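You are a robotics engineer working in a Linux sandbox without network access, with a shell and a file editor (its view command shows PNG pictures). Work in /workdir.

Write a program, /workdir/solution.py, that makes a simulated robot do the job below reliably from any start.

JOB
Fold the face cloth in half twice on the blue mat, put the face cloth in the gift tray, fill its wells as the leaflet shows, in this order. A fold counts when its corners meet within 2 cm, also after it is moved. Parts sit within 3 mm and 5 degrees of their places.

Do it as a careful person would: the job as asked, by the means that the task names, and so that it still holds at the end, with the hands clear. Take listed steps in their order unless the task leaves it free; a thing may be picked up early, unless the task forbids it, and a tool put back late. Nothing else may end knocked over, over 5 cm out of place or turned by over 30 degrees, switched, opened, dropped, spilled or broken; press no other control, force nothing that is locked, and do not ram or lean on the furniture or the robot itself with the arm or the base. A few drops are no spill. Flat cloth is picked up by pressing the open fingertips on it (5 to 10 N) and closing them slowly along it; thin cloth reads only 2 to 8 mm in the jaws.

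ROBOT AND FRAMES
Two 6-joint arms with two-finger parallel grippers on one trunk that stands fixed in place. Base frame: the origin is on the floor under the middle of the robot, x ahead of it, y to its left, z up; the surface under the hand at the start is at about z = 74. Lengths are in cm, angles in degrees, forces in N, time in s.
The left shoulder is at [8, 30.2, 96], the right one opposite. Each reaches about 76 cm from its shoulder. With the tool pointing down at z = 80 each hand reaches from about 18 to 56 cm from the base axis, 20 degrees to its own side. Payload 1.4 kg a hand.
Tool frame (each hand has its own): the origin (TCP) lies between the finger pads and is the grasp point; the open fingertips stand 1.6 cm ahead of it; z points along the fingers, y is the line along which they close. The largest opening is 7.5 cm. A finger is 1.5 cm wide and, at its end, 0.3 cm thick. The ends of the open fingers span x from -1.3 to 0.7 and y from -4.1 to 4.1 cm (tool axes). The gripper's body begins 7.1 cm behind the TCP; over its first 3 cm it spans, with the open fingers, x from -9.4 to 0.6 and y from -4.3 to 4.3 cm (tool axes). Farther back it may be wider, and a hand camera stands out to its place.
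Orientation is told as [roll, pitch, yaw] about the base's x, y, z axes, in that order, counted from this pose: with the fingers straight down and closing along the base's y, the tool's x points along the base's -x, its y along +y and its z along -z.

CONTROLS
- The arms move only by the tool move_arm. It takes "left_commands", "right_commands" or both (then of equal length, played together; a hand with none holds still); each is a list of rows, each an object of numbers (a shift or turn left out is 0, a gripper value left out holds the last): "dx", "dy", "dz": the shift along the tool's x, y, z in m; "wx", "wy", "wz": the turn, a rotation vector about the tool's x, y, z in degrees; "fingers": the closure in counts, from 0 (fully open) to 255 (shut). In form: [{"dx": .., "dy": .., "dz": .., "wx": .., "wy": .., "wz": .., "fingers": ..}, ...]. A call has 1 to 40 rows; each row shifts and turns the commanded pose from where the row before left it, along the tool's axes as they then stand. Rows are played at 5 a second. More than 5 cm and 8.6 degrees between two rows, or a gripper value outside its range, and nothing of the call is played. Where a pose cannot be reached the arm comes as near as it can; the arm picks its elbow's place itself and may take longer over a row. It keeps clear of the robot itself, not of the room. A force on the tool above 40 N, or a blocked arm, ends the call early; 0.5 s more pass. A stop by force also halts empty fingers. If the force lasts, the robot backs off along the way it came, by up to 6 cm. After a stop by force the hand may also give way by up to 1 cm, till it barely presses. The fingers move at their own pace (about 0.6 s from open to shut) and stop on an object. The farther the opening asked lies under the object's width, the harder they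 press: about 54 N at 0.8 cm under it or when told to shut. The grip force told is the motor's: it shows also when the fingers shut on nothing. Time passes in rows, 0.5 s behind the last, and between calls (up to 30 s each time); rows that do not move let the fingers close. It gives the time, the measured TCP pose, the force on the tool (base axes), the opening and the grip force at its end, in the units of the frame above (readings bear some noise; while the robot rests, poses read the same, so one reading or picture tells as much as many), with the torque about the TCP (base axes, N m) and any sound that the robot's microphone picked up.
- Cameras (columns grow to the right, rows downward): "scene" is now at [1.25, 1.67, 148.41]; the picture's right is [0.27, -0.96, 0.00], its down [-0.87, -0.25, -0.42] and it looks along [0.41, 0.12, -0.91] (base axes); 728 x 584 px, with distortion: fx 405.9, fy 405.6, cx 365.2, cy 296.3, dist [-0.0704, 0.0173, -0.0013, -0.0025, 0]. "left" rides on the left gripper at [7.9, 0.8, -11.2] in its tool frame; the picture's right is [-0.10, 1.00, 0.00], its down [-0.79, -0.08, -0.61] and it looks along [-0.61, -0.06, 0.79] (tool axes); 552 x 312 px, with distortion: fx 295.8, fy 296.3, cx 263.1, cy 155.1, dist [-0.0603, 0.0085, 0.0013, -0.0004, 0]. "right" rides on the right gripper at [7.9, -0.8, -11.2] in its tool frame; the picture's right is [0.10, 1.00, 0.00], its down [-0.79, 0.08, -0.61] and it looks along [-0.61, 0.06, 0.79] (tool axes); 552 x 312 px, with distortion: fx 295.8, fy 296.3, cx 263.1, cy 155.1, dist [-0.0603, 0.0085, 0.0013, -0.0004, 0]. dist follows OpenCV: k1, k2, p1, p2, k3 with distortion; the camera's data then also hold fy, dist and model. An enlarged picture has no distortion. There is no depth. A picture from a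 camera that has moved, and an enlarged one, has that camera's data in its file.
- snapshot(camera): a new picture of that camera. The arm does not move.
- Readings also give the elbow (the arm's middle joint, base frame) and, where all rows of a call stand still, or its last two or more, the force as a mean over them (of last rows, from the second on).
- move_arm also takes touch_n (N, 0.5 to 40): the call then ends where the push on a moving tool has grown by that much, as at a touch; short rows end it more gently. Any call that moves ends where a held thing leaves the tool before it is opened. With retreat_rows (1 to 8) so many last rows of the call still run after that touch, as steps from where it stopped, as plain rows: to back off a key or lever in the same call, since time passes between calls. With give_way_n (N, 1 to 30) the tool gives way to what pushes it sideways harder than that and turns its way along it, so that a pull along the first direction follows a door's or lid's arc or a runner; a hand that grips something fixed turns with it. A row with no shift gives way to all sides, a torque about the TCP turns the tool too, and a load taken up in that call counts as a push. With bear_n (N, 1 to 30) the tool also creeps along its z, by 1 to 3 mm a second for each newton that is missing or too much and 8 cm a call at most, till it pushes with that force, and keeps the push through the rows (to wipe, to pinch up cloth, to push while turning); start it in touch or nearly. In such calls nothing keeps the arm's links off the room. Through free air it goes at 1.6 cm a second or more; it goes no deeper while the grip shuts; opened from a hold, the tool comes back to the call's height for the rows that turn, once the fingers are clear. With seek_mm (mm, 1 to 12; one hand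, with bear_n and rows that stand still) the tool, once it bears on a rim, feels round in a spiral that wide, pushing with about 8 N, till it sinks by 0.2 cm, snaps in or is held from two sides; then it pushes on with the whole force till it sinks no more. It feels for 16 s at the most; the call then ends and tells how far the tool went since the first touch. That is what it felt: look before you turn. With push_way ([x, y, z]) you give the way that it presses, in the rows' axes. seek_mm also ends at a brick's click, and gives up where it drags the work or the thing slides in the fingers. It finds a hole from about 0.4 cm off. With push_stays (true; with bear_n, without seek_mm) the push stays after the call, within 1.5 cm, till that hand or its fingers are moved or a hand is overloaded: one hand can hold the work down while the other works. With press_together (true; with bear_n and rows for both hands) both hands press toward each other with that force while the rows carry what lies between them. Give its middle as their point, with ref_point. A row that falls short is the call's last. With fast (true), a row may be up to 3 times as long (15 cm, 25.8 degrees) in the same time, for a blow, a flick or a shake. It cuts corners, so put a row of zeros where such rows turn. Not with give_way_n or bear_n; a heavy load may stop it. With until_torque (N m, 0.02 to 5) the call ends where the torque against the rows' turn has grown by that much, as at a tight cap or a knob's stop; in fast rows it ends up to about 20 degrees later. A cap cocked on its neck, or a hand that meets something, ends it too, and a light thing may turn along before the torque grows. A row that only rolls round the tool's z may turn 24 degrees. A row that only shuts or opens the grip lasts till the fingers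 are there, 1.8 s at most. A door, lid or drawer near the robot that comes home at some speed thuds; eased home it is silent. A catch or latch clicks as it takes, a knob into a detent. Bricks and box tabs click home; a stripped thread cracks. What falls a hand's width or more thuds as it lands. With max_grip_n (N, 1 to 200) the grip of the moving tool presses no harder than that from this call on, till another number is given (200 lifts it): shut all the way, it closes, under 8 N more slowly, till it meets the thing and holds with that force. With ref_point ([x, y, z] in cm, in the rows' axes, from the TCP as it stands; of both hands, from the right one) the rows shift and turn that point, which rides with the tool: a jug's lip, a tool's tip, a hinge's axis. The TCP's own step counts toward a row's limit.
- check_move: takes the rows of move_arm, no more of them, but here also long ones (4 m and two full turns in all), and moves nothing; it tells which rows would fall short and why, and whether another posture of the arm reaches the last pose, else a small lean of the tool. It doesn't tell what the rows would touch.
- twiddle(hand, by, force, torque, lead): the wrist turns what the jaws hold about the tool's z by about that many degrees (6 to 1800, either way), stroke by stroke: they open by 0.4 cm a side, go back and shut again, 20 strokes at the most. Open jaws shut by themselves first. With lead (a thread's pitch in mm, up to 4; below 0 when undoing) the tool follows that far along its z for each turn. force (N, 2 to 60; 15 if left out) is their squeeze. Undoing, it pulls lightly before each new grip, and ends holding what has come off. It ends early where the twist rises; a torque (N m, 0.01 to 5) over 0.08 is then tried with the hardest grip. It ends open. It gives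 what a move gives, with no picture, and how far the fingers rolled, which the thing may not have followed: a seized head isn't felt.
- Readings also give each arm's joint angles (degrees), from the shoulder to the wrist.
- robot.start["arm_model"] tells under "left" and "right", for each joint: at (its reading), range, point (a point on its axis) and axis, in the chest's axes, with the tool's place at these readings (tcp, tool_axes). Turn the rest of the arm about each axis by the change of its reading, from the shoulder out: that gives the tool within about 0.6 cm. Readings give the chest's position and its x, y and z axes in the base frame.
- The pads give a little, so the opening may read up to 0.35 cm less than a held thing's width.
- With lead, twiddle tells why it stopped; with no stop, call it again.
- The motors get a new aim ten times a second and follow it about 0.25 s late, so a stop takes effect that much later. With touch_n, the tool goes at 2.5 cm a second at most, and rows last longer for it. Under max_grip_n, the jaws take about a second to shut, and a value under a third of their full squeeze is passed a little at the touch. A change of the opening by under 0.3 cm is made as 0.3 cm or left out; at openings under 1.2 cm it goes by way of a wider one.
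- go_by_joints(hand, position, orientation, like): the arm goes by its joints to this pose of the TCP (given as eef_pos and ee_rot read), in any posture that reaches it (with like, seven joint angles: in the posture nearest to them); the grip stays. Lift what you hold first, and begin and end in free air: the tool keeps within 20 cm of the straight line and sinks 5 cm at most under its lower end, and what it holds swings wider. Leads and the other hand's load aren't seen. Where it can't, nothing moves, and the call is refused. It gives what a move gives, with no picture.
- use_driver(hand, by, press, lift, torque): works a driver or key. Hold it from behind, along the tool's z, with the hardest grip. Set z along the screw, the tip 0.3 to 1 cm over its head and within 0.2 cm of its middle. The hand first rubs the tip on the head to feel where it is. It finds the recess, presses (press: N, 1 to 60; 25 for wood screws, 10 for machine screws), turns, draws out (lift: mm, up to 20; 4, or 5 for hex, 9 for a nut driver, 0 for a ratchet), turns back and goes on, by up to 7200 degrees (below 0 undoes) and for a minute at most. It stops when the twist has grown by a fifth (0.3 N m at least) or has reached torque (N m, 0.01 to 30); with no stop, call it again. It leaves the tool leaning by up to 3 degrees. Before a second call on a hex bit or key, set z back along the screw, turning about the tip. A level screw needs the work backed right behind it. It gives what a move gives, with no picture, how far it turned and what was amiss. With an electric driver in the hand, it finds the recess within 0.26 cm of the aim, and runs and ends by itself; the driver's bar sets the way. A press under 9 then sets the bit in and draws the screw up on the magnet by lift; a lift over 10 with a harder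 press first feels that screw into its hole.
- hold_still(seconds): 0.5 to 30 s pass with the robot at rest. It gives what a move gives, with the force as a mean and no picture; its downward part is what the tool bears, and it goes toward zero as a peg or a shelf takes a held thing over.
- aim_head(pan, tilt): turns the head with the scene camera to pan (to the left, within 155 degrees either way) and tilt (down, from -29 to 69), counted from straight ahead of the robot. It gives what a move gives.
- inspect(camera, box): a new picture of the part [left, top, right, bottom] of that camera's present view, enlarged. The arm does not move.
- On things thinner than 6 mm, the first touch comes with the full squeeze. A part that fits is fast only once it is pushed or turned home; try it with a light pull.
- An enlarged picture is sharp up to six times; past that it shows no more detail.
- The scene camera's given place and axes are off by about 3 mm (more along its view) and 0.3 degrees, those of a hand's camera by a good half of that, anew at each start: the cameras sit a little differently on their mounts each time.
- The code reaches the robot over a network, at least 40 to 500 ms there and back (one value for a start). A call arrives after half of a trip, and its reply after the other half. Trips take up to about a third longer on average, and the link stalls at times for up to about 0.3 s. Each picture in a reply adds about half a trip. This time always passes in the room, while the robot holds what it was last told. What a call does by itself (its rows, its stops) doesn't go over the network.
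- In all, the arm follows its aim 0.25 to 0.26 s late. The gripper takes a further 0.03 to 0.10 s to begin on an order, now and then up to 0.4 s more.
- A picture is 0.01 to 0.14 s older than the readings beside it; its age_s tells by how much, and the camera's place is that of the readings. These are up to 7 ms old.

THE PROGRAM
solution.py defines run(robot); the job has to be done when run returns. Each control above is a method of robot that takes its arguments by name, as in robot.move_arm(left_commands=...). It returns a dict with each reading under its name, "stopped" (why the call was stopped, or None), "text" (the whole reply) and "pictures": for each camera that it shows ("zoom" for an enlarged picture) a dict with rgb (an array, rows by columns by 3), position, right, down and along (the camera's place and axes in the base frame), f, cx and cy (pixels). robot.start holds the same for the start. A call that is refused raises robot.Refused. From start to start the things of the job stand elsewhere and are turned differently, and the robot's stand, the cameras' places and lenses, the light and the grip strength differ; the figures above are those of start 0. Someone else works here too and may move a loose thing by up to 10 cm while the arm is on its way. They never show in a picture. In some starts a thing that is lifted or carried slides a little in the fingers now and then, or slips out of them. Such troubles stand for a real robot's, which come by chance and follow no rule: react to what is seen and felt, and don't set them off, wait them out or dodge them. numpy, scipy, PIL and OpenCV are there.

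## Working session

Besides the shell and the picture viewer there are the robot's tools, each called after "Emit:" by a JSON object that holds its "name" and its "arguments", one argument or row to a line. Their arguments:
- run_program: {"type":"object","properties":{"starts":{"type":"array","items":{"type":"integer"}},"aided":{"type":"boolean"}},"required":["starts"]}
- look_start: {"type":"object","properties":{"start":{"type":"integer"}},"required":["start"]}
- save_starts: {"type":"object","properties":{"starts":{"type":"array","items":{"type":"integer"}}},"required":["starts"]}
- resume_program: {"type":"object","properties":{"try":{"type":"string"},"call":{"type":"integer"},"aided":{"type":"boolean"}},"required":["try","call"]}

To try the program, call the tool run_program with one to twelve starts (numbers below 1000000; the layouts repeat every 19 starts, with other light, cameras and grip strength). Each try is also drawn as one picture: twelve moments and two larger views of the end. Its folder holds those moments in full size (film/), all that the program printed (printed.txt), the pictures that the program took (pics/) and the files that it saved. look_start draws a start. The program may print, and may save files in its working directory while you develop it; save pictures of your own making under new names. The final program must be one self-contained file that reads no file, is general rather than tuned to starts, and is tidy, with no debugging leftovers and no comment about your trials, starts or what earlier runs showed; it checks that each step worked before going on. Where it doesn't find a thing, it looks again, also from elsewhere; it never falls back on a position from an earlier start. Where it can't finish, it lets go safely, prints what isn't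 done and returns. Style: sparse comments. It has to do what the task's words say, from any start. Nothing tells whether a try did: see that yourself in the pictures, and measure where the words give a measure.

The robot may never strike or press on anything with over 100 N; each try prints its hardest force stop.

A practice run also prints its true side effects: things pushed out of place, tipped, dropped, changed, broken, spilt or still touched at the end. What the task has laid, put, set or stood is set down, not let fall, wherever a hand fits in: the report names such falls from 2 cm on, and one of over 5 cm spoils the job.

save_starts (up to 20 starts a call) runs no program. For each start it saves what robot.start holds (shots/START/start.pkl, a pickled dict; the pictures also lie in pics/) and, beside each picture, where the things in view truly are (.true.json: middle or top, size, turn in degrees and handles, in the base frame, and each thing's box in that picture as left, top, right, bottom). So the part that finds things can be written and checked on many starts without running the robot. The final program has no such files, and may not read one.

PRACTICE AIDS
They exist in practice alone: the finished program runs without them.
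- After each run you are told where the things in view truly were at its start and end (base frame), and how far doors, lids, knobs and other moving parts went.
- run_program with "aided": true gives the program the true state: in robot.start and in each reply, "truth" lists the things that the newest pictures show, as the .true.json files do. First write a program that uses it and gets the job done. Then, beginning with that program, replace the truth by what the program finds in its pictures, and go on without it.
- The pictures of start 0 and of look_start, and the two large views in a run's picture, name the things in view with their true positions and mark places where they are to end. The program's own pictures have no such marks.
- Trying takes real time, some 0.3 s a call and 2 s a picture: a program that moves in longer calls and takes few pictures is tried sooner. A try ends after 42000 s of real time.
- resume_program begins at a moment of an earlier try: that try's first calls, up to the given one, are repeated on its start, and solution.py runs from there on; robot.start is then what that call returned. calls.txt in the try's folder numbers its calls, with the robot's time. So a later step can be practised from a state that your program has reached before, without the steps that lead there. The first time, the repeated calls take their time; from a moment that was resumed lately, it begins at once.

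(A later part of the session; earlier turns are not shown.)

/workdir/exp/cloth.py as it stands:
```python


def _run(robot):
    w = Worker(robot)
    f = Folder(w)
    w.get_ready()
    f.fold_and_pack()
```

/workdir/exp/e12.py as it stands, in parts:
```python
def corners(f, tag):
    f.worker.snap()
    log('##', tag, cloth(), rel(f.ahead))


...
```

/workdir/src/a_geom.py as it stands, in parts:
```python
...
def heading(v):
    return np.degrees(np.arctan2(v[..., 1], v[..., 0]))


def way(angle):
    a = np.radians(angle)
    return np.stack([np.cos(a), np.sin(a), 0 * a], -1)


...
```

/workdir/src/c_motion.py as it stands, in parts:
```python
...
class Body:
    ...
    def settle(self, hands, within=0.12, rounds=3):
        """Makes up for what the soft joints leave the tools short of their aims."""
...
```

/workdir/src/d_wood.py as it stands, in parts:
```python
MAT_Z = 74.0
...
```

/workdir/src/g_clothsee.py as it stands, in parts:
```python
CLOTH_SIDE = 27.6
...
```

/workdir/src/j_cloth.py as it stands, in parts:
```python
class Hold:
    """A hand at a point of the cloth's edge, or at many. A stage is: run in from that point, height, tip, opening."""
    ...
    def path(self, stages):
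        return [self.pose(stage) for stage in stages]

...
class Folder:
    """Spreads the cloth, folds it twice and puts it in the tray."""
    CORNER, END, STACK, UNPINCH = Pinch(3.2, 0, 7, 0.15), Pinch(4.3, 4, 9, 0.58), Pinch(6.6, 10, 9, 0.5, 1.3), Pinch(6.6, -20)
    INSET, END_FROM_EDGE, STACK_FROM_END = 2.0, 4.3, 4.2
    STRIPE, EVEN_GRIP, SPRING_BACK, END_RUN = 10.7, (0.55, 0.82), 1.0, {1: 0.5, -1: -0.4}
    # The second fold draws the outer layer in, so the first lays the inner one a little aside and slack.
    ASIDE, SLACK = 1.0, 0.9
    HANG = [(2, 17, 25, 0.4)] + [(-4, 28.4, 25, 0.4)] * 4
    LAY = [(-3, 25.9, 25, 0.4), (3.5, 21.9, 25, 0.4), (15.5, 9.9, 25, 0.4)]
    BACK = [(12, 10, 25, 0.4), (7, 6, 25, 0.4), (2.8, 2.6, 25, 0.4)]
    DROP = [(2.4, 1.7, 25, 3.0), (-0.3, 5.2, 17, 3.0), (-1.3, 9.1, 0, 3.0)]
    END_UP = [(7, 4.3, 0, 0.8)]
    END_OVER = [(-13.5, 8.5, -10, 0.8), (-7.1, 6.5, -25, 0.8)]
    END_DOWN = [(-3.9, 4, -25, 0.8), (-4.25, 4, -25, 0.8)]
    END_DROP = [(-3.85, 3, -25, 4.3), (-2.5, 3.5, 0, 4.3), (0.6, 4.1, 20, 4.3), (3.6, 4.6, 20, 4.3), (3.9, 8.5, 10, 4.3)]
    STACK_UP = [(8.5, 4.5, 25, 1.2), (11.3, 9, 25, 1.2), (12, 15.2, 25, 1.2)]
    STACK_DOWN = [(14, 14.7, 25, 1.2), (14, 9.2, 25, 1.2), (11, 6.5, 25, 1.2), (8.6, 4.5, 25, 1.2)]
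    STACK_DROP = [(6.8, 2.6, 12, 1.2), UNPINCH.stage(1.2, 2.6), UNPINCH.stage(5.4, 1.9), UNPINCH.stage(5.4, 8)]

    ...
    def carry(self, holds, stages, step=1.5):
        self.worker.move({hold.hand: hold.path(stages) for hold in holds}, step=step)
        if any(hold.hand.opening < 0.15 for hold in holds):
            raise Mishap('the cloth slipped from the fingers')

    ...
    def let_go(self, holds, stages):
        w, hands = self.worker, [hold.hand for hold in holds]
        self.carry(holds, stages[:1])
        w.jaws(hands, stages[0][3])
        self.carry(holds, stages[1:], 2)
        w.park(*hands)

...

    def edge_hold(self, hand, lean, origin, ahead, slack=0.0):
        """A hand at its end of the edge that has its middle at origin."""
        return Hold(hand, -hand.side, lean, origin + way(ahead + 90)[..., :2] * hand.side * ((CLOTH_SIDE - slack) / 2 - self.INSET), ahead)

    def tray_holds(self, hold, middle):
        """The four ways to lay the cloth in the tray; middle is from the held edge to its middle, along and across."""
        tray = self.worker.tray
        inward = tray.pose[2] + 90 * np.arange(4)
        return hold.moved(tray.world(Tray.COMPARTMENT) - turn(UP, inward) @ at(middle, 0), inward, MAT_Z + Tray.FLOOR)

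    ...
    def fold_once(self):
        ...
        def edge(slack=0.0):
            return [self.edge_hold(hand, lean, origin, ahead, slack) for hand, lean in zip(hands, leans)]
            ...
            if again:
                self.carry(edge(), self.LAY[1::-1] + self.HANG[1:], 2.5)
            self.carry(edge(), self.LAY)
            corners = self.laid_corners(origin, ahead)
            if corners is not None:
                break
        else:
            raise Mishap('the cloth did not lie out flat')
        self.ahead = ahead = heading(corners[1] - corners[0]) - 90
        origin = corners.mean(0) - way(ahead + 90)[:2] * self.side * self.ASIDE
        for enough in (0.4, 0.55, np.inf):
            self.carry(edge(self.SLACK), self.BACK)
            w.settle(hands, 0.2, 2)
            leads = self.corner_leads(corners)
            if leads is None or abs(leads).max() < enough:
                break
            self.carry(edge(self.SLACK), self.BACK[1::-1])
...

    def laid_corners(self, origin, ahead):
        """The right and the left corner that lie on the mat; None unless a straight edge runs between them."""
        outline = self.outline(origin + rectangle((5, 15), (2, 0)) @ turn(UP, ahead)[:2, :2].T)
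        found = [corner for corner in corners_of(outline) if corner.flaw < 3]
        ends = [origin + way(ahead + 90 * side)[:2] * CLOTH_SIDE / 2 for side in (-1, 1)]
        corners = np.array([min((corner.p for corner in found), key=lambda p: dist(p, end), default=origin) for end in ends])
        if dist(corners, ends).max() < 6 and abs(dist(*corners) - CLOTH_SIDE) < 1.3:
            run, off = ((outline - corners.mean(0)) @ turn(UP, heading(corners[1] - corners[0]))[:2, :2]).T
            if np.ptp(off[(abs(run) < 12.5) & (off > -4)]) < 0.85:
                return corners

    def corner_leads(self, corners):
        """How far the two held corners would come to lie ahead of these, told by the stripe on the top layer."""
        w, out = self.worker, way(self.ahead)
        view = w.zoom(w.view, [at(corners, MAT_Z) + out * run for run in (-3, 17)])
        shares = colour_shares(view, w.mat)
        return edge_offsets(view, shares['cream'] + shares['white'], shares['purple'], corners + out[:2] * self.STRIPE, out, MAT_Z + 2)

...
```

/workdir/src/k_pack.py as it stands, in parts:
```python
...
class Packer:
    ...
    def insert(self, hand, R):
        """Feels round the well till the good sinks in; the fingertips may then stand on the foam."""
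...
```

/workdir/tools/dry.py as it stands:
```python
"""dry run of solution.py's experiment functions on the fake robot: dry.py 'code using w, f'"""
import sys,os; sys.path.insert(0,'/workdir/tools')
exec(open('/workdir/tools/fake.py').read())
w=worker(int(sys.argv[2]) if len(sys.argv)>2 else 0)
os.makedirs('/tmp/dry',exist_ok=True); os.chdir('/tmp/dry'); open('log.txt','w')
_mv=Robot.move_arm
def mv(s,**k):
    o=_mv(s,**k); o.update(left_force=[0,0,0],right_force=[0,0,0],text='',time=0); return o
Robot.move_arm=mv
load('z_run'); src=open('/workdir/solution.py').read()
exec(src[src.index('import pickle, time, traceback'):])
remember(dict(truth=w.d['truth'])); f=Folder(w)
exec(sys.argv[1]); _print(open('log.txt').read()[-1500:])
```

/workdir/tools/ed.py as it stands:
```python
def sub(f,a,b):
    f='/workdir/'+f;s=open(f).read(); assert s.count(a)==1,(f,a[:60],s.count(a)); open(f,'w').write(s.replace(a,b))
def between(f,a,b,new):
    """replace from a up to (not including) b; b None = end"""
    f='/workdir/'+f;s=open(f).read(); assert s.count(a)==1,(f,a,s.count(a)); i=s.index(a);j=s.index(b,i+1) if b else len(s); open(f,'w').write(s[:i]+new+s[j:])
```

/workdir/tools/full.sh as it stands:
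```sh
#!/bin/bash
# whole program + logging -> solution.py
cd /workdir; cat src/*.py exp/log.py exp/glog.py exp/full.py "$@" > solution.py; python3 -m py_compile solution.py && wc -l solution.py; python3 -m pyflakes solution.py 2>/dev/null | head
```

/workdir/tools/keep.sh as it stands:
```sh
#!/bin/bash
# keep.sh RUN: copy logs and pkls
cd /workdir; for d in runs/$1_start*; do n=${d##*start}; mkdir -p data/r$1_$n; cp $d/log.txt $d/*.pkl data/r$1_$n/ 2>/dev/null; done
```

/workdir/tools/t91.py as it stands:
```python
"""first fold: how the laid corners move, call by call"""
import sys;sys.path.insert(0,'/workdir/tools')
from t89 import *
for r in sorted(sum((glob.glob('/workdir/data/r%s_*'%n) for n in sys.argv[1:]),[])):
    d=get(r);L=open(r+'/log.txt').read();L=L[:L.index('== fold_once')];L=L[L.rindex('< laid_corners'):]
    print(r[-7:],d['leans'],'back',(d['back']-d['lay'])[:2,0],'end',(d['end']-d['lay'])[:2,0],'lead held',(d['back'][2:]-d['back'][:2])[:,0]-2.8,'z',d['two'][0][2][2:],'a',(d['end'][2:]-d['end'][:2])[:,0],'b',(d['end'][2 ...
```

```bash
cd /workdir && python3 - <<'E'
import sys;sys.path.insert(0,'tools')
from ed import *
F='src/j_cloth.py'
sub(F,"10.7, (0.55, 0.82), 1.0, {1: 0.5, -1: -0.4}","11.25, (0.55, 1.2), 1.0, {1: 0.4, -1: -0.3}")
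sub(F,"ASIDE, SLACK = 1.0, 0.9","ASIDE, SLACK = 1.2, 0.4")
between(F,"    def edge_hold(self","    def tray_holds",'''    def edge_hold(self, hand, lean, origin, ahead, slack=0.0):
        """A hand at its end of the edge that has its middle at origin; the more it leans, the lower its corner hangs."""
        place = origin + way(ahead + 90)[..., :2] * hand.side * ((CLOTH_SIDE - slack) / 2 - self.INSET)
        return Hold(hand, -hand.side, lean, place, ahead, MAT_Z + lean / 30)

''')
sub(F,"HANG = [(2, 17, 25, 0.4)] + [(-4, 28.4, 25, 0.4)] * 4","HANG = [(2, 16.5, 25, 0.4)] + [(-4, 27.9, 25, 0.4)] * 4")
sub(F,"LAY = [(-3, 25.9, 25, 0.4), (3.5, 21.9, 25, 0.4), (15.5, 9.9, 25, 0.4)]","LAY = [(-3, 25.4, 25, 0.4), (3.5, 21.4, 25, 0.4), (15.5, 9.4, 25, 0.4)]")
sub(F,"BACK = [(12, 10, 25, 0.4), (7, 6, 25, 0.4), (2.8, 2.6, 25, 0.4)]","BACK = [(12, 9.5, 25, 0.4), (7, 5.8, 25, 0.4), (2.8, 2.6, 25, 0.4)]")
sub(F,"DROP = [(2.4, 1.7, 25, 3.0), (-0.3, 5.2, 17, 3.0), (-1.3, 9.1, 0, 3.0)]","DROP = [(2.4, 1.8, 25, 3.0), (-0.3, 5.2, 17, 3.0), (-1.3, 8.6, 0, 3.0)]")
between(F,"        self.ahead = ahead = heading","    def laid_corners",'''        self.ahead, shifts = heading(corners[1] - corners[0]) - 90, np.zeros(2)
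        for enough in (0.5, 0.6, np.inf):
            origin = corners.mean(0) + (way(self.ahead) * shifts.mean() - way(self.ahead + 90) * self.side * self.ASIDE)[:2]
            ahead = self.ahead + np.degrees((shifts[0] - shifts[1]) / CLOTH_SIDE)
            self.carry(edge(self.SLACK), self.BACK)
            w.settle(hands, 0.2, 2)
            leads = self.corner_leads(corners)
            if leads is None or abs(leads).max() < enough:
                break
            self.carry(edge(self.SLACK), self.BACK[1::-1])
            shifts = (shifts - 0.8 * leads).clip(-1.3, 1.3)
        self.let_go(edge(self.SLACK), self.DROP)

''')
E
tools/full.sh exp/cloth.py && python3 tools/dry.py "$(cat tools/dry1.txt)" 0 2>&1 | tail -3
```

```text
2475 solution.py
   0/  14    18r  r[ 25.7 -43.8  98. ] e[0 0 0] Fz0 o4.00 
   0/  14 == to_tray [[46.9,34.5,74.4],[40.1,27.3,74.3],[44.8,13.0,74.3],[54.4,34.1,74.4]] o0.34 t79.8 1 1-0(-6.8 -7.2) 3-0(7.5 -0.4) max 9.9
```

Emit:
{"name": "run_program", "arguments": {
  "starts": [247,248,249,251,253,255,256,257,259,260,261,265],
  "aided": true
}}

```text
start 247: the program ran to its end; ended at 230 s after 138 calls; force stops 0; side effects: none; picture: runs/037_start247/film.png
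truly, at the start (base frame, cm): face cloth middle [45.6, 27.1, 76.1], its own corners [[46.9, 34.5, 74.4], [40.1, 27.3, 74.3], [44.8, 13.0, 74.3], [54.4, 34.1, 74.4]], 34% lying open; blue mat top [57.2, 22.0, 74.0], turned 90.0 degrees; gift tray top [37.0, -9.7, 74.5], turned 95.0 degrees; gift tray middle [43.5, -9.1, 75.4], turned -85.0 degrees; bath oil bottle middle [40.7, 49.9, 78.7], turned -36.0 degrees; balm tin middle [43.1, 42.6, 75.4], turned 86.0 degrees; bath fizzer middle [44.4, 63.6, 76.5], turned 33.0 degrees; lilac soap middle [51.5, 64.0, 77.2], turned -8.0 degrees; nail brush middle [48.8, 44.1, 76.2], turned -83.0 degrees; goods board middle [40.9, 57.4, 74.4], turned -93.0 degrees
truly, at the end (base frame, cm): face cloth middle [36.1, -9.7, 75.7], its own corners [[28.9, -14.5, 76.8], [28.1, -14.3, 74.8], [28.2, -15.3, 75.1], [28.5, -15.4, 76.1]], 27% lying open; blue mat top [57.2, 22.0, 74.0], turned 90.0 degrees; gift tray top [37.0, -9.7, 74.5], turned 95.0 degrees; gift tray middle [43.5, -9.1, 75.4], turned -85.0 degrees; bath oil bottle middle [40.7, 49.9, 78.7], turned -36.0 degrees; balm tin middle [43.1, 42.6, 75.4], turned 86.0 degrees; bath fizzer middle [44.4, 63.6, 76.5], turned 33.0 degrees; lilac soap middle [51.5, 64.0, 77.2], turned -8.0 degrees; nail brush middle [48.8, 44.1, 76.2], turned -83.0 degrees; teal t-shirt middle [42.2, -79.0, 76.2], its own corners (two of the hem, then the upper outer ends) [[37.1, -81.3, 74.3], [42.6, -78.4, 74.2], [45.4, -85.2, 74.1], [37.8, -67.5, 74.1]], the middle of its top edge [46.7, -75.5, 74.2], 22% lying open

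start 248: the program ran to its end; ended at 240 s after 144 calls; force stops 0; side effects: none; picture: runs/037_start248/film.png
truly, at the start (base frame, cm): face cloth middle [34.2, 17.5, 76.2], its own corners [[35.4, 25.1, 74.8], [28.9, 17.5, 74.3], [34.0, 3.3, 74.3], [42.1, 24.9, 74.4]], 33% lying open; blue mat top [52.2, 22.0, 74.0], turned 90.0 degrees; gift tray top [28.3, -13.9, 74.5], turned 93.0 degrees; gift tray middle [34.8, -13.6, 75.4], turned -87.0 degrees; bath oil bottle middle [30.8, 39.8, 77.8], turned 46.0 degrees; balm tin middle [29.3, 50.2, 76.3], turned 160.0 degrees; bath fizzer middle [21.6, 63.4, 76.5], turned 139.0 degrees; lilac soap middle [44.6, 64.3, 77.2], turned 126.0 degrees; nail brush middle [42.6, 43.8, 76.4], turned 56.0 degrees; goods board middle [33.0, 55.0, 74.4], turned -90.0 degrees
truly, at the end (base frame, cm): face cloth middle [27.5, -13.7, 75.8], its own corners [[20.5, -19.0, 76.9], [19.8, -18.2, 74.8], [19.9, -19.2, 75.2], [20.2, -20.3, 75.9]], 27% lying open; blue mat top [52.2, 22.0, 74.0], turned 90.0 degrees; gift tray top [28.3, -13.9, 74.5], turned 93.0 degrees; gift tray middle [34.8, -13.6, 75.4], turned -87.0 degrees; bath oil bottle middle [30.8, 39.8, 77.8], turned 46.0 degrees; balm tin middle [29.3, 50.2, 76.3], turned 160.0 degrees; bath fizzer middle [21.6, 63.4, 76.5], turned 139.0 degrees; lilac soap middle [44.6, 64.3, 77.2], turned 126.0 degrees; nail brush middle [42.6, 43.8, 76.4], turned 56.0 degrees; teal t-shirt middle [37.2, -79.0, 76.2], its own corners (two of the hem, then the upper outer ends) [[32.2, -81.3, 74.3], [37.6, -78.4, 74.2], [40.5, -85.2, 74.1], [32.8, -67.5, 74.1]], the middle of its top edge [41.8, -75.5, 74.2], 22% lying open

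start 249: the program ran to its end; ended at 328 s after 159 calls; force stops 0; side effects: none; picture: runs/037_start249/film.png
truly, at the start (base frame, cm): face cloth middle [37.6, 26.1, 76.2], its own corners [[39.1, 33.0, 74.3], [32.2, 25.8, 74.3], [38.3, 12.5, 74.8], [45.4, 33.9, 74.4]], 33% lying open; blue mat top [52.2, 32.0, 74.0], turned 90.0 degrees; gift tray top [26.8, 0.9, 74.5], turned 96.0 degrees; gift tray middle [33.3, 1.6, 75.4], turned -84.0 degrees; bath oil bottle middle [38.3, 64.3, 78.7], turned 126.0 degrees; balm tin middle [34.3, 51.0, 75.4], turned 40.0 degrees; bath fizzer middle [30.9, 69.9, 76.5], turned 87.0 degrees; lilac soap middle [42.8, 74.5, 77.2], turned -133.0 degrees; nail brush middle [28.9, 59.2, 76.6], turned 22.0 degrees; goods board middle [33.5, 64.6, 74.4], turned -85.0 degrees
truly, at the end (base frame, cm): face cloth middle [26.4, 0.8, 75.7], its own corners [[18.9, -4.1, 76.4], [19.6, -4.5, 74.8], [19.6, -5.3, 75.3], [18.8, -5.2, 75.9]], 26% lying open; blue mat top [52.2, 32.0, 74.0], turned 90.0 degrees; gift tray top [26.8, 0.9, 74.5], turned 96.0 degrees; gift tray middle [33.3, 1.6, 75.4], turned -84.0 degrees; bath oil bottle middle [38.3, 64.3, 78.7], turned 126.0 degrees; balm tin middle [34.3, 51.0, 75.4], turned 40.0 degrees; bath fizzer middle [30.9, 69.9, 76.5], turned 87.0 degrees; lilac soap middle [42.8, 74.5, 77.2], turned -133.0 degrees; nail brush middle [28.9, 59.2, 76.6], turned 22.0 degrees; teal t-shirt middle [37.2, -69.0, 76.2], its own corners (two of the hem, then the upper outer ends) [[32.1, -71.3, 74.3], [37.6, -68.4, 74.2], [40.4, -75.2, 74.1], [32.8, -57.5, 74.1]], the middle of its top edge [41.7, -65.5, 74.2], 22% lying open

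start 251: the program ran to its end; ended at 304 s after 157 calls; force stops 0; side effects: none; picture: runs/037_start251/film.png
truly, at the start (base frame, cm): face cloth middle [38.9, 7.5, 76.0], its own corners [[41.4, 14.5, 74.3], [33.5, 8.8, 74.3], [36.0, -6.7, 74.3], [49.2, 13.2, 74.4]], 35% lying open; blue mat top [52.2, 12.0, 74.0], turned 90.0 degrees; gift tray top [28.5, -19.0, 74.5], turned 98.0 degrees; gift tray middle [35.0, -18.1, 75.4], turned -82.0 degrees; bath oil bottle middle [27.9, 30.5, 77.8], turned 175.0 degrees; balm tin middle [36.3, 29.6, 75.4], turned -171.0 degrees; bath fizzer middle [40.6, 51.4, 76.5], turned -91.0 degrees; lilac soap middle [27.6, 53.6, 77.2], turned -163.0 degrees; nail brush middle [34.5, 36.7, 76.6], turned 157.0 degrees; goods board middle [35.8, 45.2, 74.4], turned -90.0 degrees
truly, at the end (base frame, cm): face cloth middle [28.5, -19.3, 75.7], its own corners [[22.5, -25.9, 76.8], [22.3, -25.8, 74.8], [22.3, -26.5, 75.4], [22.1, -26.7, 75.9]], 26% lying open; blue mat top [52.2, 12.0, 74.0], turned 90.0 degrees; gift tray top [28.5, -19.0, 74.5], turned 98.0 degrees; gift tray middle [35.0, -18.1, 75.4], turned -82.0 degrees; bath oil bottle middle [27.9, 30.5, 77.8], turned 175.0 degrees; balm tin middle [36.3, 29.6, 75.4], turned -171.0 degrees; bath fizzer middle [40.6, 51.4, 76.5], turned -91.0 degrees; lilac soap middle [27.6, 53.6, 77.2], turned -163.0 degrees; nail brush middle [34.5, 36.7, 76.6], turned 157.0 degrees

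start 253: the program ran to its end; ended at 300 s after 140 calls; force stops 0; side effects: none; picture: runs/037_start253/film.png
truly, at the start (base frame, cm): face cloth middle [38.9, 13.5, 76.2], its own corners [[39.0, 21.3, 74.7], [33.6, 13.0, 74.3], [41.7, -0.3, 74.3], [46.5, 21.3, 74.5]], 33% lying open; blue mat top [52.2, 12.0, 74.0], turned 90.0 degrees; gift tray top [30.9, -19.9, 74.5], turned 79.0 degrees; gift tray middle [37.2, -21.2, 75.4], turned -101.0 degrees; bath oil bottle middle [32.7, 29.2, 77.8], turned 142.0 degrees; balm tin middle [43.3, 27.7, 75.4], turned -120.0 degrees; bath fizzer middle [25.2, 49.8, 76.5], turned -57.0 degrees; lilac soap middle [39.6, 53.9, 77.2], turned -158.0 degrees; nail brush middle [43.2, 45.7, 76.6], turned 8.0 degrees; goods board middle [37.8, 46.6, 74.4], turned -83.0 degrees
truly, at the end (base frame, cm): face cloth middle [30.7, -19.6, 75.7], its own corners [[22.7, -22.6, 76.7], [22.4, -23.1, 74.8], [22.3, -24.0, 75.3], [22.1, -24.0, 76.2]], 26% lying open; blue mat top [52.2, 12.0, 74.0], turned 90.0 degrees; gift tray top [30.9, -19.9, 74.5], turned 79.0 degrees; gift tray middle [37.2, -21.2, 75.4], turned -101.0 degrees; bath oil bottle middle [32.7, 29.2, 77.8], turned 142.0 degrees; balm tin middle [43.3, 27.7, 75.4], turned -120.0 degrees; bath fizzer middle [25.2, 49.8, 76.5], turned -57.0 degrees; lilac soap middle [39.6, 53.9, 77.2], turned -158.0 degrees; nail brush middle [43.2, 45.7, 76.6], turned 8.0 degrees

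start 255: the program ran to its end; ended at 310 s after 158 calls; force stops 0; side effects: none; picture: runs/037_start255/film.png
truly, at the start (base frame, cm): face cloth middle [34.2, 9.8, 76.2], its own corners [[36.8, 16.9, 74.8], [28.9, 10.5, 74.3], [31.7, -4.2, 74.3], [43.5, 15.4, 74.4]], 33% lying open; blue mat top [52.2, 12.0, 74.0], turned 90.0 degrees; gift tray top [32.2, -21.6, 74.5], turned 91.0 degrees; gift tray middle [38.7, -21.5, 75.4], turned -89.0 degrees; bath oil bottle middle [42.5, 29.4, 77.8], turned 71.0 degrees; balm tin middle [32.7, 27.6, 75.4], turned 137.0 degrees; bath fizzer middle [20.2, 55.8, 76.2], turned -132.0 degrees; lilac soap middle [43.4, 55.9, 77.0], turned -76.0 degrees; nail brush middle [24.9, 33.7, 76.3], turned -118.0 degrees; goods board middle [34.1, 45.4, 74.4], turned -91.0 degrees
truly, at the end (base frame, cm): face cloth middle [31.0, -21.7, 75.8], its own corners [[24.4, -26.9, 76.9], [23.3, -26.7, 74.8], [23.4, -27.3, 75.3], [24.1, -28.4, 75.8]], 27% lying open; blue mat top [52.2, 12.0, 74.0], turned 90.0 degrees; gift tray top [32.2, -21.6, 74.5], turned 91.0 degrees; gift tray middle [38.7, -21.5, 75.4], turned -89.0 degrees; bath oil bottle middle [42.5, 29.4, 77.8], turned 71.0 degrees; balm tin middle [32.7, 27.6, 75.4], turned 137.0 degrees; bath fizzer middle [20.2, 55.8, 76.2], turned -132.0 degrees; lilac soap middle [43.4, 55.9, 77.0], turned -76.0 degrees; nail brush middle [24.9, 33.7, 76.3], turned -118.0 degrees

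start 256: the program ran to its end; ended at 228 s after 139 calls; force stops 0; side effects: none; picture: runs/037_start256/film.png
truly, at the start (base frame, cm): face cloth middle [39.0, 22.8, 76.0], its own corners [[40.0, 30.3, 74.4], [33.3, 22.9, 74.3], [39.5, 8.5, 74.3], [47.5, 30.5, 74.4]], 35% lying open; blue mat top [52.2, 27.0, 74.0], turned 90.0 degrees; gift tray top [29.3, -0.3, 74.5], turned 70.0 degrees; gift tray middle [35.4, -2.5, 75.4], turned -110.0 degrees; bath oil bottle middle [41.9, 60.7, 78.7], turned 41.0 degrees; balm tin middle [44.7, 43.9, 75.4], turned -49.0 degrees; bath fizzer middle [18.2, 61.1, 76.1], turned 58.0 degrees; lilac soap middle [29.8, 70.7, 77.0], turned 80.0 degrees; nail brush middle [31.8, 53.6, 76.6], turned 55.0 degrees; goods board middle [33.0, 60.0, 74.4], turned -90.0 degrees
truly, at the end (base frame, cm): face cloth middle [28.6, 0.2, 75.7], its own corners [[20.5, -1.4, 76.8], [19.4, -0.9, 74.8], [19.5, -2.1, 75.3], [19.5, -2.6, 76.1]], 27% lying open; blue mat top [52.2, 27.0, 74.0], turned 90.0 degrees; gift tray top [29.3, -0.3, 74.5], turned 70.0 degrees; gift tray middle [35.4, -2.5, 75.4], turned -110.0 degrees; bath oil bottle middle [41.9, 60.7, 78.7], turned 41.0 degrees; balm tin middle [44.7, 43.9, 75.4], turned -49.0 degrees; bath fizzer middle [18.2, 61.1, 76.1], turned 58.0 degrees; lilac soap middle [29.8, 70.7, 77.0], turned 80.0 degrees; nail brush middle [31.8, 53.6, 76.6], turned 55.0 degrees; teal t-shirt middle [37.2, -74.0, 76.2], its own corners (two of the hem, then the upper outer ends) [[32.1, -76.3, 74.3], [37.6, -73.4, 74.2], [40.4, -80.2, 74.1], [32.8, -62.5, 74.1]], the middle of its top edge [41.7, -70.5, 74.2], 22% lying open

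start 257: the program ran to its end; ended at 241 s after 138 calls; force stops 0; side effects: none; picture: runs/037_start257/film.png
truly, at the start (base frame, cm): face cloth middle [41.5, 27.1, 76.3], its own corners [[46.2, 32.0, 74.3], [37.2, 29.1, 74.3], [36.1, 14.2, 74.3], [51.7, 30.0, 74.4]], 31% lying open; blue mat top [62.2, 27.0, 74.0], turned 90.0 degrees; gift tray top [40.9, -1.0, 74.5], turned 73.0 degrees; gift tray middle [47.1, -3.0, 75.4], turned -107.0 degrees; bath oil bottle middle [43.0, 58.2, 78.7], turned -131.0 degrees; balm tin middle [35.7, 51.4, 76.3], turned -60.0 degrees; bath fizzer middle [42.0, 64.5, 76.5], turned 114.0 degrees; lilac soap middle [49.3, 65.7, 77.2], turned 178.0 degrees; nail brush middle [44.5, 48.3, 76.4], turned 105.0 degrees; goods board middle [43.5, 59.6, 74.4], turned -91.0 degrees
truly, at the end (base frame, cm): face cloth middle [39.9, 0.0, 75.7], its own corners [[31.9, -3.5, 76.7], [31.4, -2.9, 74.8], [31.7, -4.4, 75.3], [31.3, -4.6, 75.9]], 27% lying open; blue mat top [62.2, 27.0, 74.0], turned 90.0 degrees; gift tray top [40.9, -1.0, 74.5], turned 73.0 degrees; gift tray middle [47.1, -3.0, 75.4], turned -107.0 degrees; bath oil bottle middle [43.0, 58.2, 78.7], turned -131.0 degrees; balm tin middle [35.7, 51.4, 76.3], turned -60.0 degrees; bath fizzer middle [42.0, 64.5, 76.5], turned 114.0 degrees; lilac soap middle [49.3, 65.7, 77.2], turned 178.0 degrees; nail brush middle [44.5, 48.3, 76.4], turned 105.0 degrees; teal t-shirt middle [47.2, -74.0, 76.2], its own corners (two of the hem, then the upper outer ends) [[42.1, -76.3, 74.3], [47.6, -73.4, 74.2], [50.4, -80.2, 74.1], [42.8, -62.5, 74.1]], the middle of its top edge [51.7, -70.5, 74.2], 22% lying open

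start 259: the program ran to its end; ended at 339 s after 181 calls; force stops 0; side effects: none; picture: runs/037_start259/film.png
truly, at the start (base frame, cm): face cloth middle [40.4, 30.4, 76.3], its own corners [[40.1, 38.1, 74.3], [35.7, 29.2, 74.3], [44.3, 16.9, 74.3], [46.4, 39.0, 74.5]], 31% lying open; blue mat top [62.2, 32.0, 74.0], turned 90.0 degrees; gift tray top [36.2, 0.3, 74.5], turned 95.0 degrees; gift tray middle [42.7, 0.8, 75.4], turned -85.0 degrees; bath oil bottle middle [53.3, 60.9, 78.7], turned 32.0 degrees; balm tin middle [53.8, 47.2, 75.4], turned -156.0 degrees; bath fizzer middle [31.9, 69.5, 76.1], turned -31.0 degrees; lilac soap middle [45.7, 70.8, 77.2], turned 24.0 degrees; nail brush middle [40.9, 48.1, 75.7], turned -12.0 degrees; goods board middle [47.0, 66.5, 74.4], turned -83.0 degrees
truly, at the end (base frame, cm): face cloth middle [35.3, 0.4, 75.8], its own corners [[29.7, -6.6, 76.5], [29.3, -5.9, 74.8], [30.7, -7.3, 75.2], [29.5, -7.0, 75.8]], 26% lying open; blue mat top [62.2, 32.0, 74.0], turned 90.0 degrees; gift tray top [36.2, 0.3, 74.5], turned 95.0 degrees; gift tray middle [42.7, 0.8, 75.4], turned -85.0 degrees; bath oil bottle middle [53.3, 60.9, 78.7], turned 32.0 degrees; balm tin middle [53.8, 47.2, 75.4], turned -156.0 degrees; bath fizzer middle [31.9, 69.5, 76.1], turned -31.0 degrees; lilac soap middle [45.7, 70.8, 77.2], turned 24.0 degrees; nail brush middle [40.9, 48.1, 75.7], turned -12.0 degrees; teal t-shirt middle [47.2, -69.0, 76.2], its own corners (two of the hem, then the upper outer ends) [[42.1, -71.3, 74.3], [47.6, -68.4, 74.2], [50.4, -75.2, 74.1], [42.8, -57.5, 74.1]], the middle of its top edge [51.7, -65.5, 74.2], 22% lying open

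start 260: the program ran to its end; ended at 273 s after 159 calls; force stops 0; side effects: none; picture: runs/037_start260/film.png
truly, at the start (base frame, cm): face cloth middle [38.1, 2.6, 76.1], its own corners [[40.6, 9.6, 74.6], [32.6, 3.9, 74.3], [35.4, -9.6, 77.2], [47.4, 8.6, 74.4]], 33% lying open; blue mat top [52.2, 12.0, 74.0], turned 90.0 degrees; gift tray top [28.7, -19.6, 74.5], turned 88.0 degrees; gift tray middle [35.2, -19.8, 75.4], turned -92.0 degrees; bath oil bottle middle [29.7, 30.3, 75.6], turned -3.0 degrees; balm tin middle [32.9, 27.0, 75.4], turned -143.0 degrees; bath fizzer middle [44.7, 52.5, 76.5], turned 172.0 degrees; nail brush middle [42.6, 45.2, 76.6], turned 162.0 degrees; goods board middle [33.0, 45.3, 74.4], turned -94.0 degrees
truly, at the end (base frame, cm): face cloth middle [28.9, -19.9, 75.7], its own corners [[21.5, -24.9, 76.6], [22.0, -26.0, 74.8], [22.2, -25.9, 75.4], [21.1, -25.7, 75.8]], 26% lying open; blue mat top [52.2, 12.0, 74.0], turned 90.0 degrees; gift tray top [28.7, -19.6, 74.5], turned 88.0 degrees; gift tray middle [35.2, -19.8, 75.4], turned -92.0 degrees; bath oil bottle middle [29.7, 30.3, 75.6], turned -3.0 degrees; balm tin middle [32.9, 27.0, 75.4], turned -143.0 degrees; bath fizzer middle [44.7, 52.5, 76.5], turned 172.0 degrees; lilac soap middle [15.5, 55.6, 75.2], turned -86.0 degrees; nail brush middle [42.6, 45.2, 76.6], turned 162.0 degrees

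start 261: the program ran to its end; ended at 259 s after 139 calls; force stops 0; side effects: none; picture: runs/037_start261/film.png
truly, at the start (base frame, cm): face cloth middle [40.7, 14.9, 76.1], its own corners [[43.8, 22.1, 74.5], [35.3, 16.6, 74.3], [37.4, 1.2, 74.3], [50.2, 19.7, 74.4]], 34% lying open; blue mat top [52.2, 17.0, 74.0], turned 90.0 degrees; gift tray top [29.1, -18.8, 74.5], turned 90.0 degrees; gift tray middle [35.6, -18.7, 75.4], turned -90.0 degrees; bath oil bottle middle [36.1, 50.5, 78.7], turned -37.0 degrees; balm tin middle [38.3, 34.9, 75.9], turned 85.0 degrees; bath fizzer middle [31.2, 57.5, 76.5], turned -31.0 degrees; lilac soap middle [43.5, 58.6, 75.2], turned -30.0 degrees; nail brush middle [25.9, 37.6, 76.3], turned 70.0 degrees; goods board middle [34.7, 47.5, 74.4], turned -106.0 degrees; gift set leaflet middle [68.7, 15.8, 87.3], turned -106.0 degrees
truly, at the end (base frame, cm): face cloth middle [28.7, -18.6, 75.7], its own corners [[21.8, -23.9, 76.8], [21.4, -23.7, 74.8], [21.8, -24.9, 75.2], [21.4, -24.9, 75.9]], 26% lying open; blue mat top [52.2, 17.0, 74.0], turned 90.0 degrees; gift tray top [29.1, -18.8, 74.5], turned 90.0 degrees; gift tray middle [35.6, -18.7, 75.4], turned -90.0 degrees; bath oil bottle middle [36.1, 50.5, 78.7], turned -37.0 degrees; balm tin middle [38.3, 34.9, 75.9], turned 85.0 degrees; bath fizzer middle [31.2, 57.5, 76.5], turned -31.0 degrees; lilac soap middle [43.5, 58.6, 75.2], turned -30.0 degrees; nail brush middle [25.9, 37.6, 76.3], turned 70.0 degrees

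start 265: the program ran to its end; ended at 250 s after 136 calls; force stops 0; side effects: none; picture: runs/037_start265/film.png
truly, at the start (base frame, cm): face cloth middle [42.5, 12.4, 76.4], its own corners [[42.9, 20.1, 74.4], [38.2, 11.6, 74.3], [45.6, -1.2, 74.3], [49.3, 20.3, 74.4]], 31% lying open; blue mat top [52.2, 17.0, 74.0], turned 90.0 degrees; gift tray top [29.3, -10.7, 74.5], turned 77.0 degrees; gift tray middle [35.6, -12.1, 75.4], turned -103.0 degrees; bath oil bottle middle [40.2, 32.9, 77.8], turned -117.0 degrees; balm tin middle [43.2, 39.1, 75.9], turned 92.0 degrees; lilac soap middle [47.5, 58.2, 77.0], turned -136.0 degrees; nail brush middle [36.6, 49.2, 76.6], turned 7.0 degrees; goods board middle [33.0, 50.0, 74.4], turned -90.0 degrees
truly, at the end (base frame, cm): face cloth middle [28.5, -10.5, 75.7], its own corners [[21.1, -14.3, 76.7], [20.1, -14.7, 74.8], [20.3, -15.4, 75.3], [20.4, -15.7, 76.1]], 26% lying open; blue mat top [52.2, 17.0, 74.0], turned 90.0 degrees; gift tray top [29.3, -10.7, 74.5], turned 77.0 degrees; gift tray middle [35.6, -12.1, 75.4], turned -103.0 degrees; bath oil bottle middle [40.1, 33.0, 77.8], turned -117.0 degrees; balm tin middle [43.2, 39.1, 75.9], turned 92.0 degrees; bath fizzer middle [18.3, 55.4, 76.1], turned 65.0 degrees; lilac soap middle [47.5, 58.2, 77.0], turned -136.0 degrees; nail brush middle [36.6, 49.2, 76.6], turned 7.0 degrees
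```

```bash
cd /workdir; tools/keep.sh 037; python3 tools/t76.py 037; python3 tools/t78.py 037; python3 tools/t91.py 037
```

```text
037_247 one [ 0.37  1.31 -0.14  1.4 ] mat [-0.   1.2  0.2  1.7  0.5  0.7] 1.7 d [ 0.1 -0.2  0.2 -0.6  0.3 -0.5] 1.2
037_248 one [ 0.34  1.09 -0.36  1.11] mat [-0.2  1.  -0.   2.5  0.1  1.4] 2.5 d [ 0.2 -0.   0.3 -0.4  0.6 -0.6] 2.1
037_249 one [0.63 1.34 0.13 1.31] mat [ 0.3  1.3 -0.3  1.7 -0.3  0.6] 1.7 d [-0.4 -0.5 -0.5 -1.  -0.3 -1. ] 1.4
037_251 one [ 0.22  0.92 -0.83  1.43] mat [-0.2  1.  -0.4  1.5  0.5  0.8] 1.5 d [ 0.1 -0.3  0.1 -0.6 -0.3 -0.7] 0.9
037_253 one [0.25 1.18 0.1  0.79] mat [-0.2  1.  -0.5  1.2  0.3 -0.3] 1.7 d [ 0.2 -0.1  0.3 -0.2 -0.  -0.2] 1.5
037_255 one [ 0.27  1.01 -0.25  1.49] mat [-0.3  0.9  0.   2.   0.2  0.6] 2.0 d [ 0.4 -0.3  0.7 -0.3  0.9 -0.4] 1.9
037_256 one [ 0.14  1.01 -0.16  0.89] mat [-0.4  0.7 -0.   1.7 -0.   0.1] 1.7 d [ 0.9  0.4  0.7 -0.1  1.2  0. ] 1.7
037_257 one [ 0.46  1.45 -0.15  1.49] mat [ 0.1  1.4 -0.3  1.9  0.   0.9] 1.9 d [ 0.7 -0.1  0.7 -0.2  0.6 -0.5] 1.7
037_259 one [0.92 1.69 0.   1.73] mat [ 0.8  1.6 -0.2  1.4  0.   1. ] 1.8 d [ 0.5 -0.1  0.4 -0.3  0.3 -0.3] 2.0
037_260 one [ 0.35  0.41 -0.52  1.24] mat [ 0.   0.4 -0.8  0.7 -0.3 -0.1] 1.1 d [ 0.2 -0.5 -0.1 -1.  -0.3 -1. ] 1.2
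037_261 one [ 0.73  1.28 -0.07  1.4 ] mat [0.3 1.2 0.  1.4 0.2 0.7] 1.4 d [ 0.1  0.  -0.  -0.2  0.2 -0.5] 1.3
037_265 one [ 0.4   0.83 -0.11  0.85] mat [-0.1  0.8 -0.1  1.2  0.3 -0.1] 1.3 d [ 0.5 -0.2  0.7 -0.3  0.6 -0.6] 1.6
mat [ 0.01  1.05 -0.2   1.56  0.12  0.53] [0.33 0.31 0.26 0.44 0.25 0.5 ]
d [ 0.28 -0.15  0.27 -0.43  0.31 -0.51] [0.32 0.24 0.36 0.29 0.48 0.28]
now (np.float64(0.38601063713836825), np.float64(0.2638888888888889), np.float64(1.7671766157199098))
static lead, moving lead, aside, end shift, end run [-0.53  0.3  -0.   -0.38 -0.34] (np.float64(0.29543863334336), np.float64(0.19444444444444445), np.float64(1.6419969207827814))
037_247  1 l lean   0 n 1 sight  1.26 depth 4.5 flap 4.9 drag -0.3 o0.65 onto -0.25 hand -2.6 z4.5 held  1.1 -3.1 open  2.2  0.8 land 3.1 2.1 err  0.6 sum 2.2 t77.0
037_248  1 l lean   0 n 1 sight  0.38 depth 3.4 flap 4.0 drag -0.1 o0.70 onto  0.22 hand -3.4 z4.6 held  2.5 -1.9 open  3.7  2.0 land 4.9 3.8 err  1.5 sum 2.1 t77.1
037_249  1 l lean   0 n 1 sight  0.64 depth 3.6 flap 4.2 drag -0.2 o0.74 onto  0.05 hand -3.3 z4.5 held  1.9 -2.5 open  3.0  2.0 land 3.8 2.7 err  0.5 sum 2.4 t76.9
037_251  1 l lean  15 n 1 sight  0.51 depth 3.8 flap 4.4 drag -0.3 o0.70 onto  0.12 hand -2.6 z4.6 held  1.4 -3.1 open  2.4  1.0 land 3.2 2.5 err  0.7 sum 1.7 t77.3
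037_253  1 l lean   0 n 1 sight  0.80 depth 3.2 flap 3.8 drag  0.0 o1.00 onto  0.09 hand -3.4 z4.5 held -0.1 -1.1 open  3.1  1.4 land 3.7 2.2 err -0.1 sum 2.5 t77.0
037_255  1 l lean  15 n 1 sight  0.39 depth 3.7 flap 4.2 drag -0.1 o0.62 onto -0.10 hand -3.3 z4.7 held  2.3 -2.4 open  3.6  1.9 land 4.5 3.1 err  0.9 sum 2.3 t77.1
037_256  1 l lean   0 n 1 sight  1.02 depth 3.0 flap 3.6 drag -0.2 o0.65 onto -0.05 hand -3.7 z4.5 held  2.6 -1.7 open  3.5  1.6 land 4.7 3.1 err  0.5 sum 2.3 t77.0
037_257  1 l lean   0 n 1 sight  1.13 depth 4.0 flap 4.4 drag -0.4 o0.70 onto -0.16 hand -2.8 z4.6 held  1.2 -3.0 open  2.5  1.1 land 3.4 2.4 err  0.7 sum 2.4 t76.9
037_259  1 l lean   0 n 1 sight  0.90 depth 3.1 flap 3.6 drag -0.1 o0.65 onto  0.17 hand -3.5 z4.6 held  1.7 -2.0 open  2.8  1.7 land 3.3 2.9 err  0.4 sum 2.0 t77.0
037_260  1 l lean   0 n 1 sight  0.37 depth 4.0 flap 4.4 drag -0.2 o0.62 onto  0.62 hand -2.7 z4.5 held  1.2 -2.4 open  2.3  1.3 land 2.9 2.1 err  0.1 sum 1.2 t77.1
037_261  1 l lean   0 n 1 sight  0.53 depth 3.3 flap 3.8 drag -0.1 o0.72 onto  0.10 hand -3.6 z4.6 held  2.1 -1.7 open  3.1  2.0 land 3.9 3.2 err  0.4 sum 1.9 t77.2
037_265  1 l lean   0 n 1 sight  0.10 depth 4.0 flap 4.6 drag  0.0 o0.93 onto  0.46 hand -2.8 z4.7 held -0.1 -1.3 open  2.6  1.5 land 3.3 2.0 err  0.1 sum 2.1 t77.2
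037_247 [30, 10] back [-0.0  0.0] end [-0.0  0.0] lead held [ 0.5  2.2] z [ 2.4  2.7] a [ 0.4 -0.1] b [-1.3 -1.4] [-0.3 -1.7] [-0.1 -0.5]
037_248 [20, 10] back [ 0.0  0.0] end [-0.1  0.1] lead held [ 0.3  0.9] z [ 2.4  3.4] a [ 0.3 -0.4] b [-1.1 -1.1] [-0.  -1.2] [ 0.1 -0.4]
037_249 [30, 10] back [-0.2  0.1] end [-0.1  0.1] lead held [ 0.5  1.4] z [ 2.8  2.5] a [ 0.6  0.1] b [-1.3 -1.3] [ 0. -1.] [ 0.1 -0.3]
037_251 [20, 10] back [-0.1 -0.0] end [-0.1  0.0] lead held [-0.0  0.2] z [ 2.1  2.5] a [ 0.2 -0.8] b [-0.9 -1.4] [-0.3 -0.5]
037_253 [20, 10] back [ 0.0  0.0] end [ 0.0  0.0] lead held [ 0.6  2.1] z [ 2.1  2.8] a [ 0.3  0.1] b [-1.2 -0.8] [-0.1 -0. ]
037_255 [20, 10] back [ 0.0  0.0] end [-0.1  0.0] lead held [ 0.3  0.3] z [ 2.4  1.9] a [ 0.3 -0.2] b [-1.0 -1.5] [-0.2  0.3]
037_256 [30, 10] back [ 0.0  0.0] end [ 0.0  0.0] lead held [ 0.3  1.6] z [ 2.4  2.3] a [ 0.1 -0.2] b [-1.0 -0.9] [-0.3 -0.3]
037_257 [30, 10] back [-0.1  0.0] end [-0.1  0.0] lead held [ 0.4  2.1] z [ 2.4  2.6] a [ 0.5 -0.1] b [-1.5 -1.5] [-0.  -1.1] [-0.2 -0.5]
037_259 [30, 10] back [-1.2  0.2] end [-1.1  0.2] lead held [ 2.5  0.7] z [ 2.1  2.0] a [ 0.9  0.0] b [-1.7 -1.7] [-1.1 -0.6] [-0.5 -0.1]
037_260 [20, 10] back [ 0.0  0.0] end [ 0.0  0.0] lead held [ 0.5  0.2] z [ 2.0  2.8] a [ 0.4 -0.5] b [-0.4 -1.2] [-0.2 -0.2]
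037_261 [20, 20] back [-0.1  0.0] end [-0.2  0.0] lead held [ 0.5  0.9] z [ 2.0  2.9] a [ 0.7 -0.1] b [-1.3 -1.4] [ 0.2 -0.9] [ 0.1 -0.2]
037_265 [20, 10] back [ 0.0  0.0] end [ 0.0 -0.1] lead held [ 0.4  0.1] z [ 2.3  2.8] a [ 0.4 -0.1] b [-0.8 -0.8] [ 0.1 -0.4]
```

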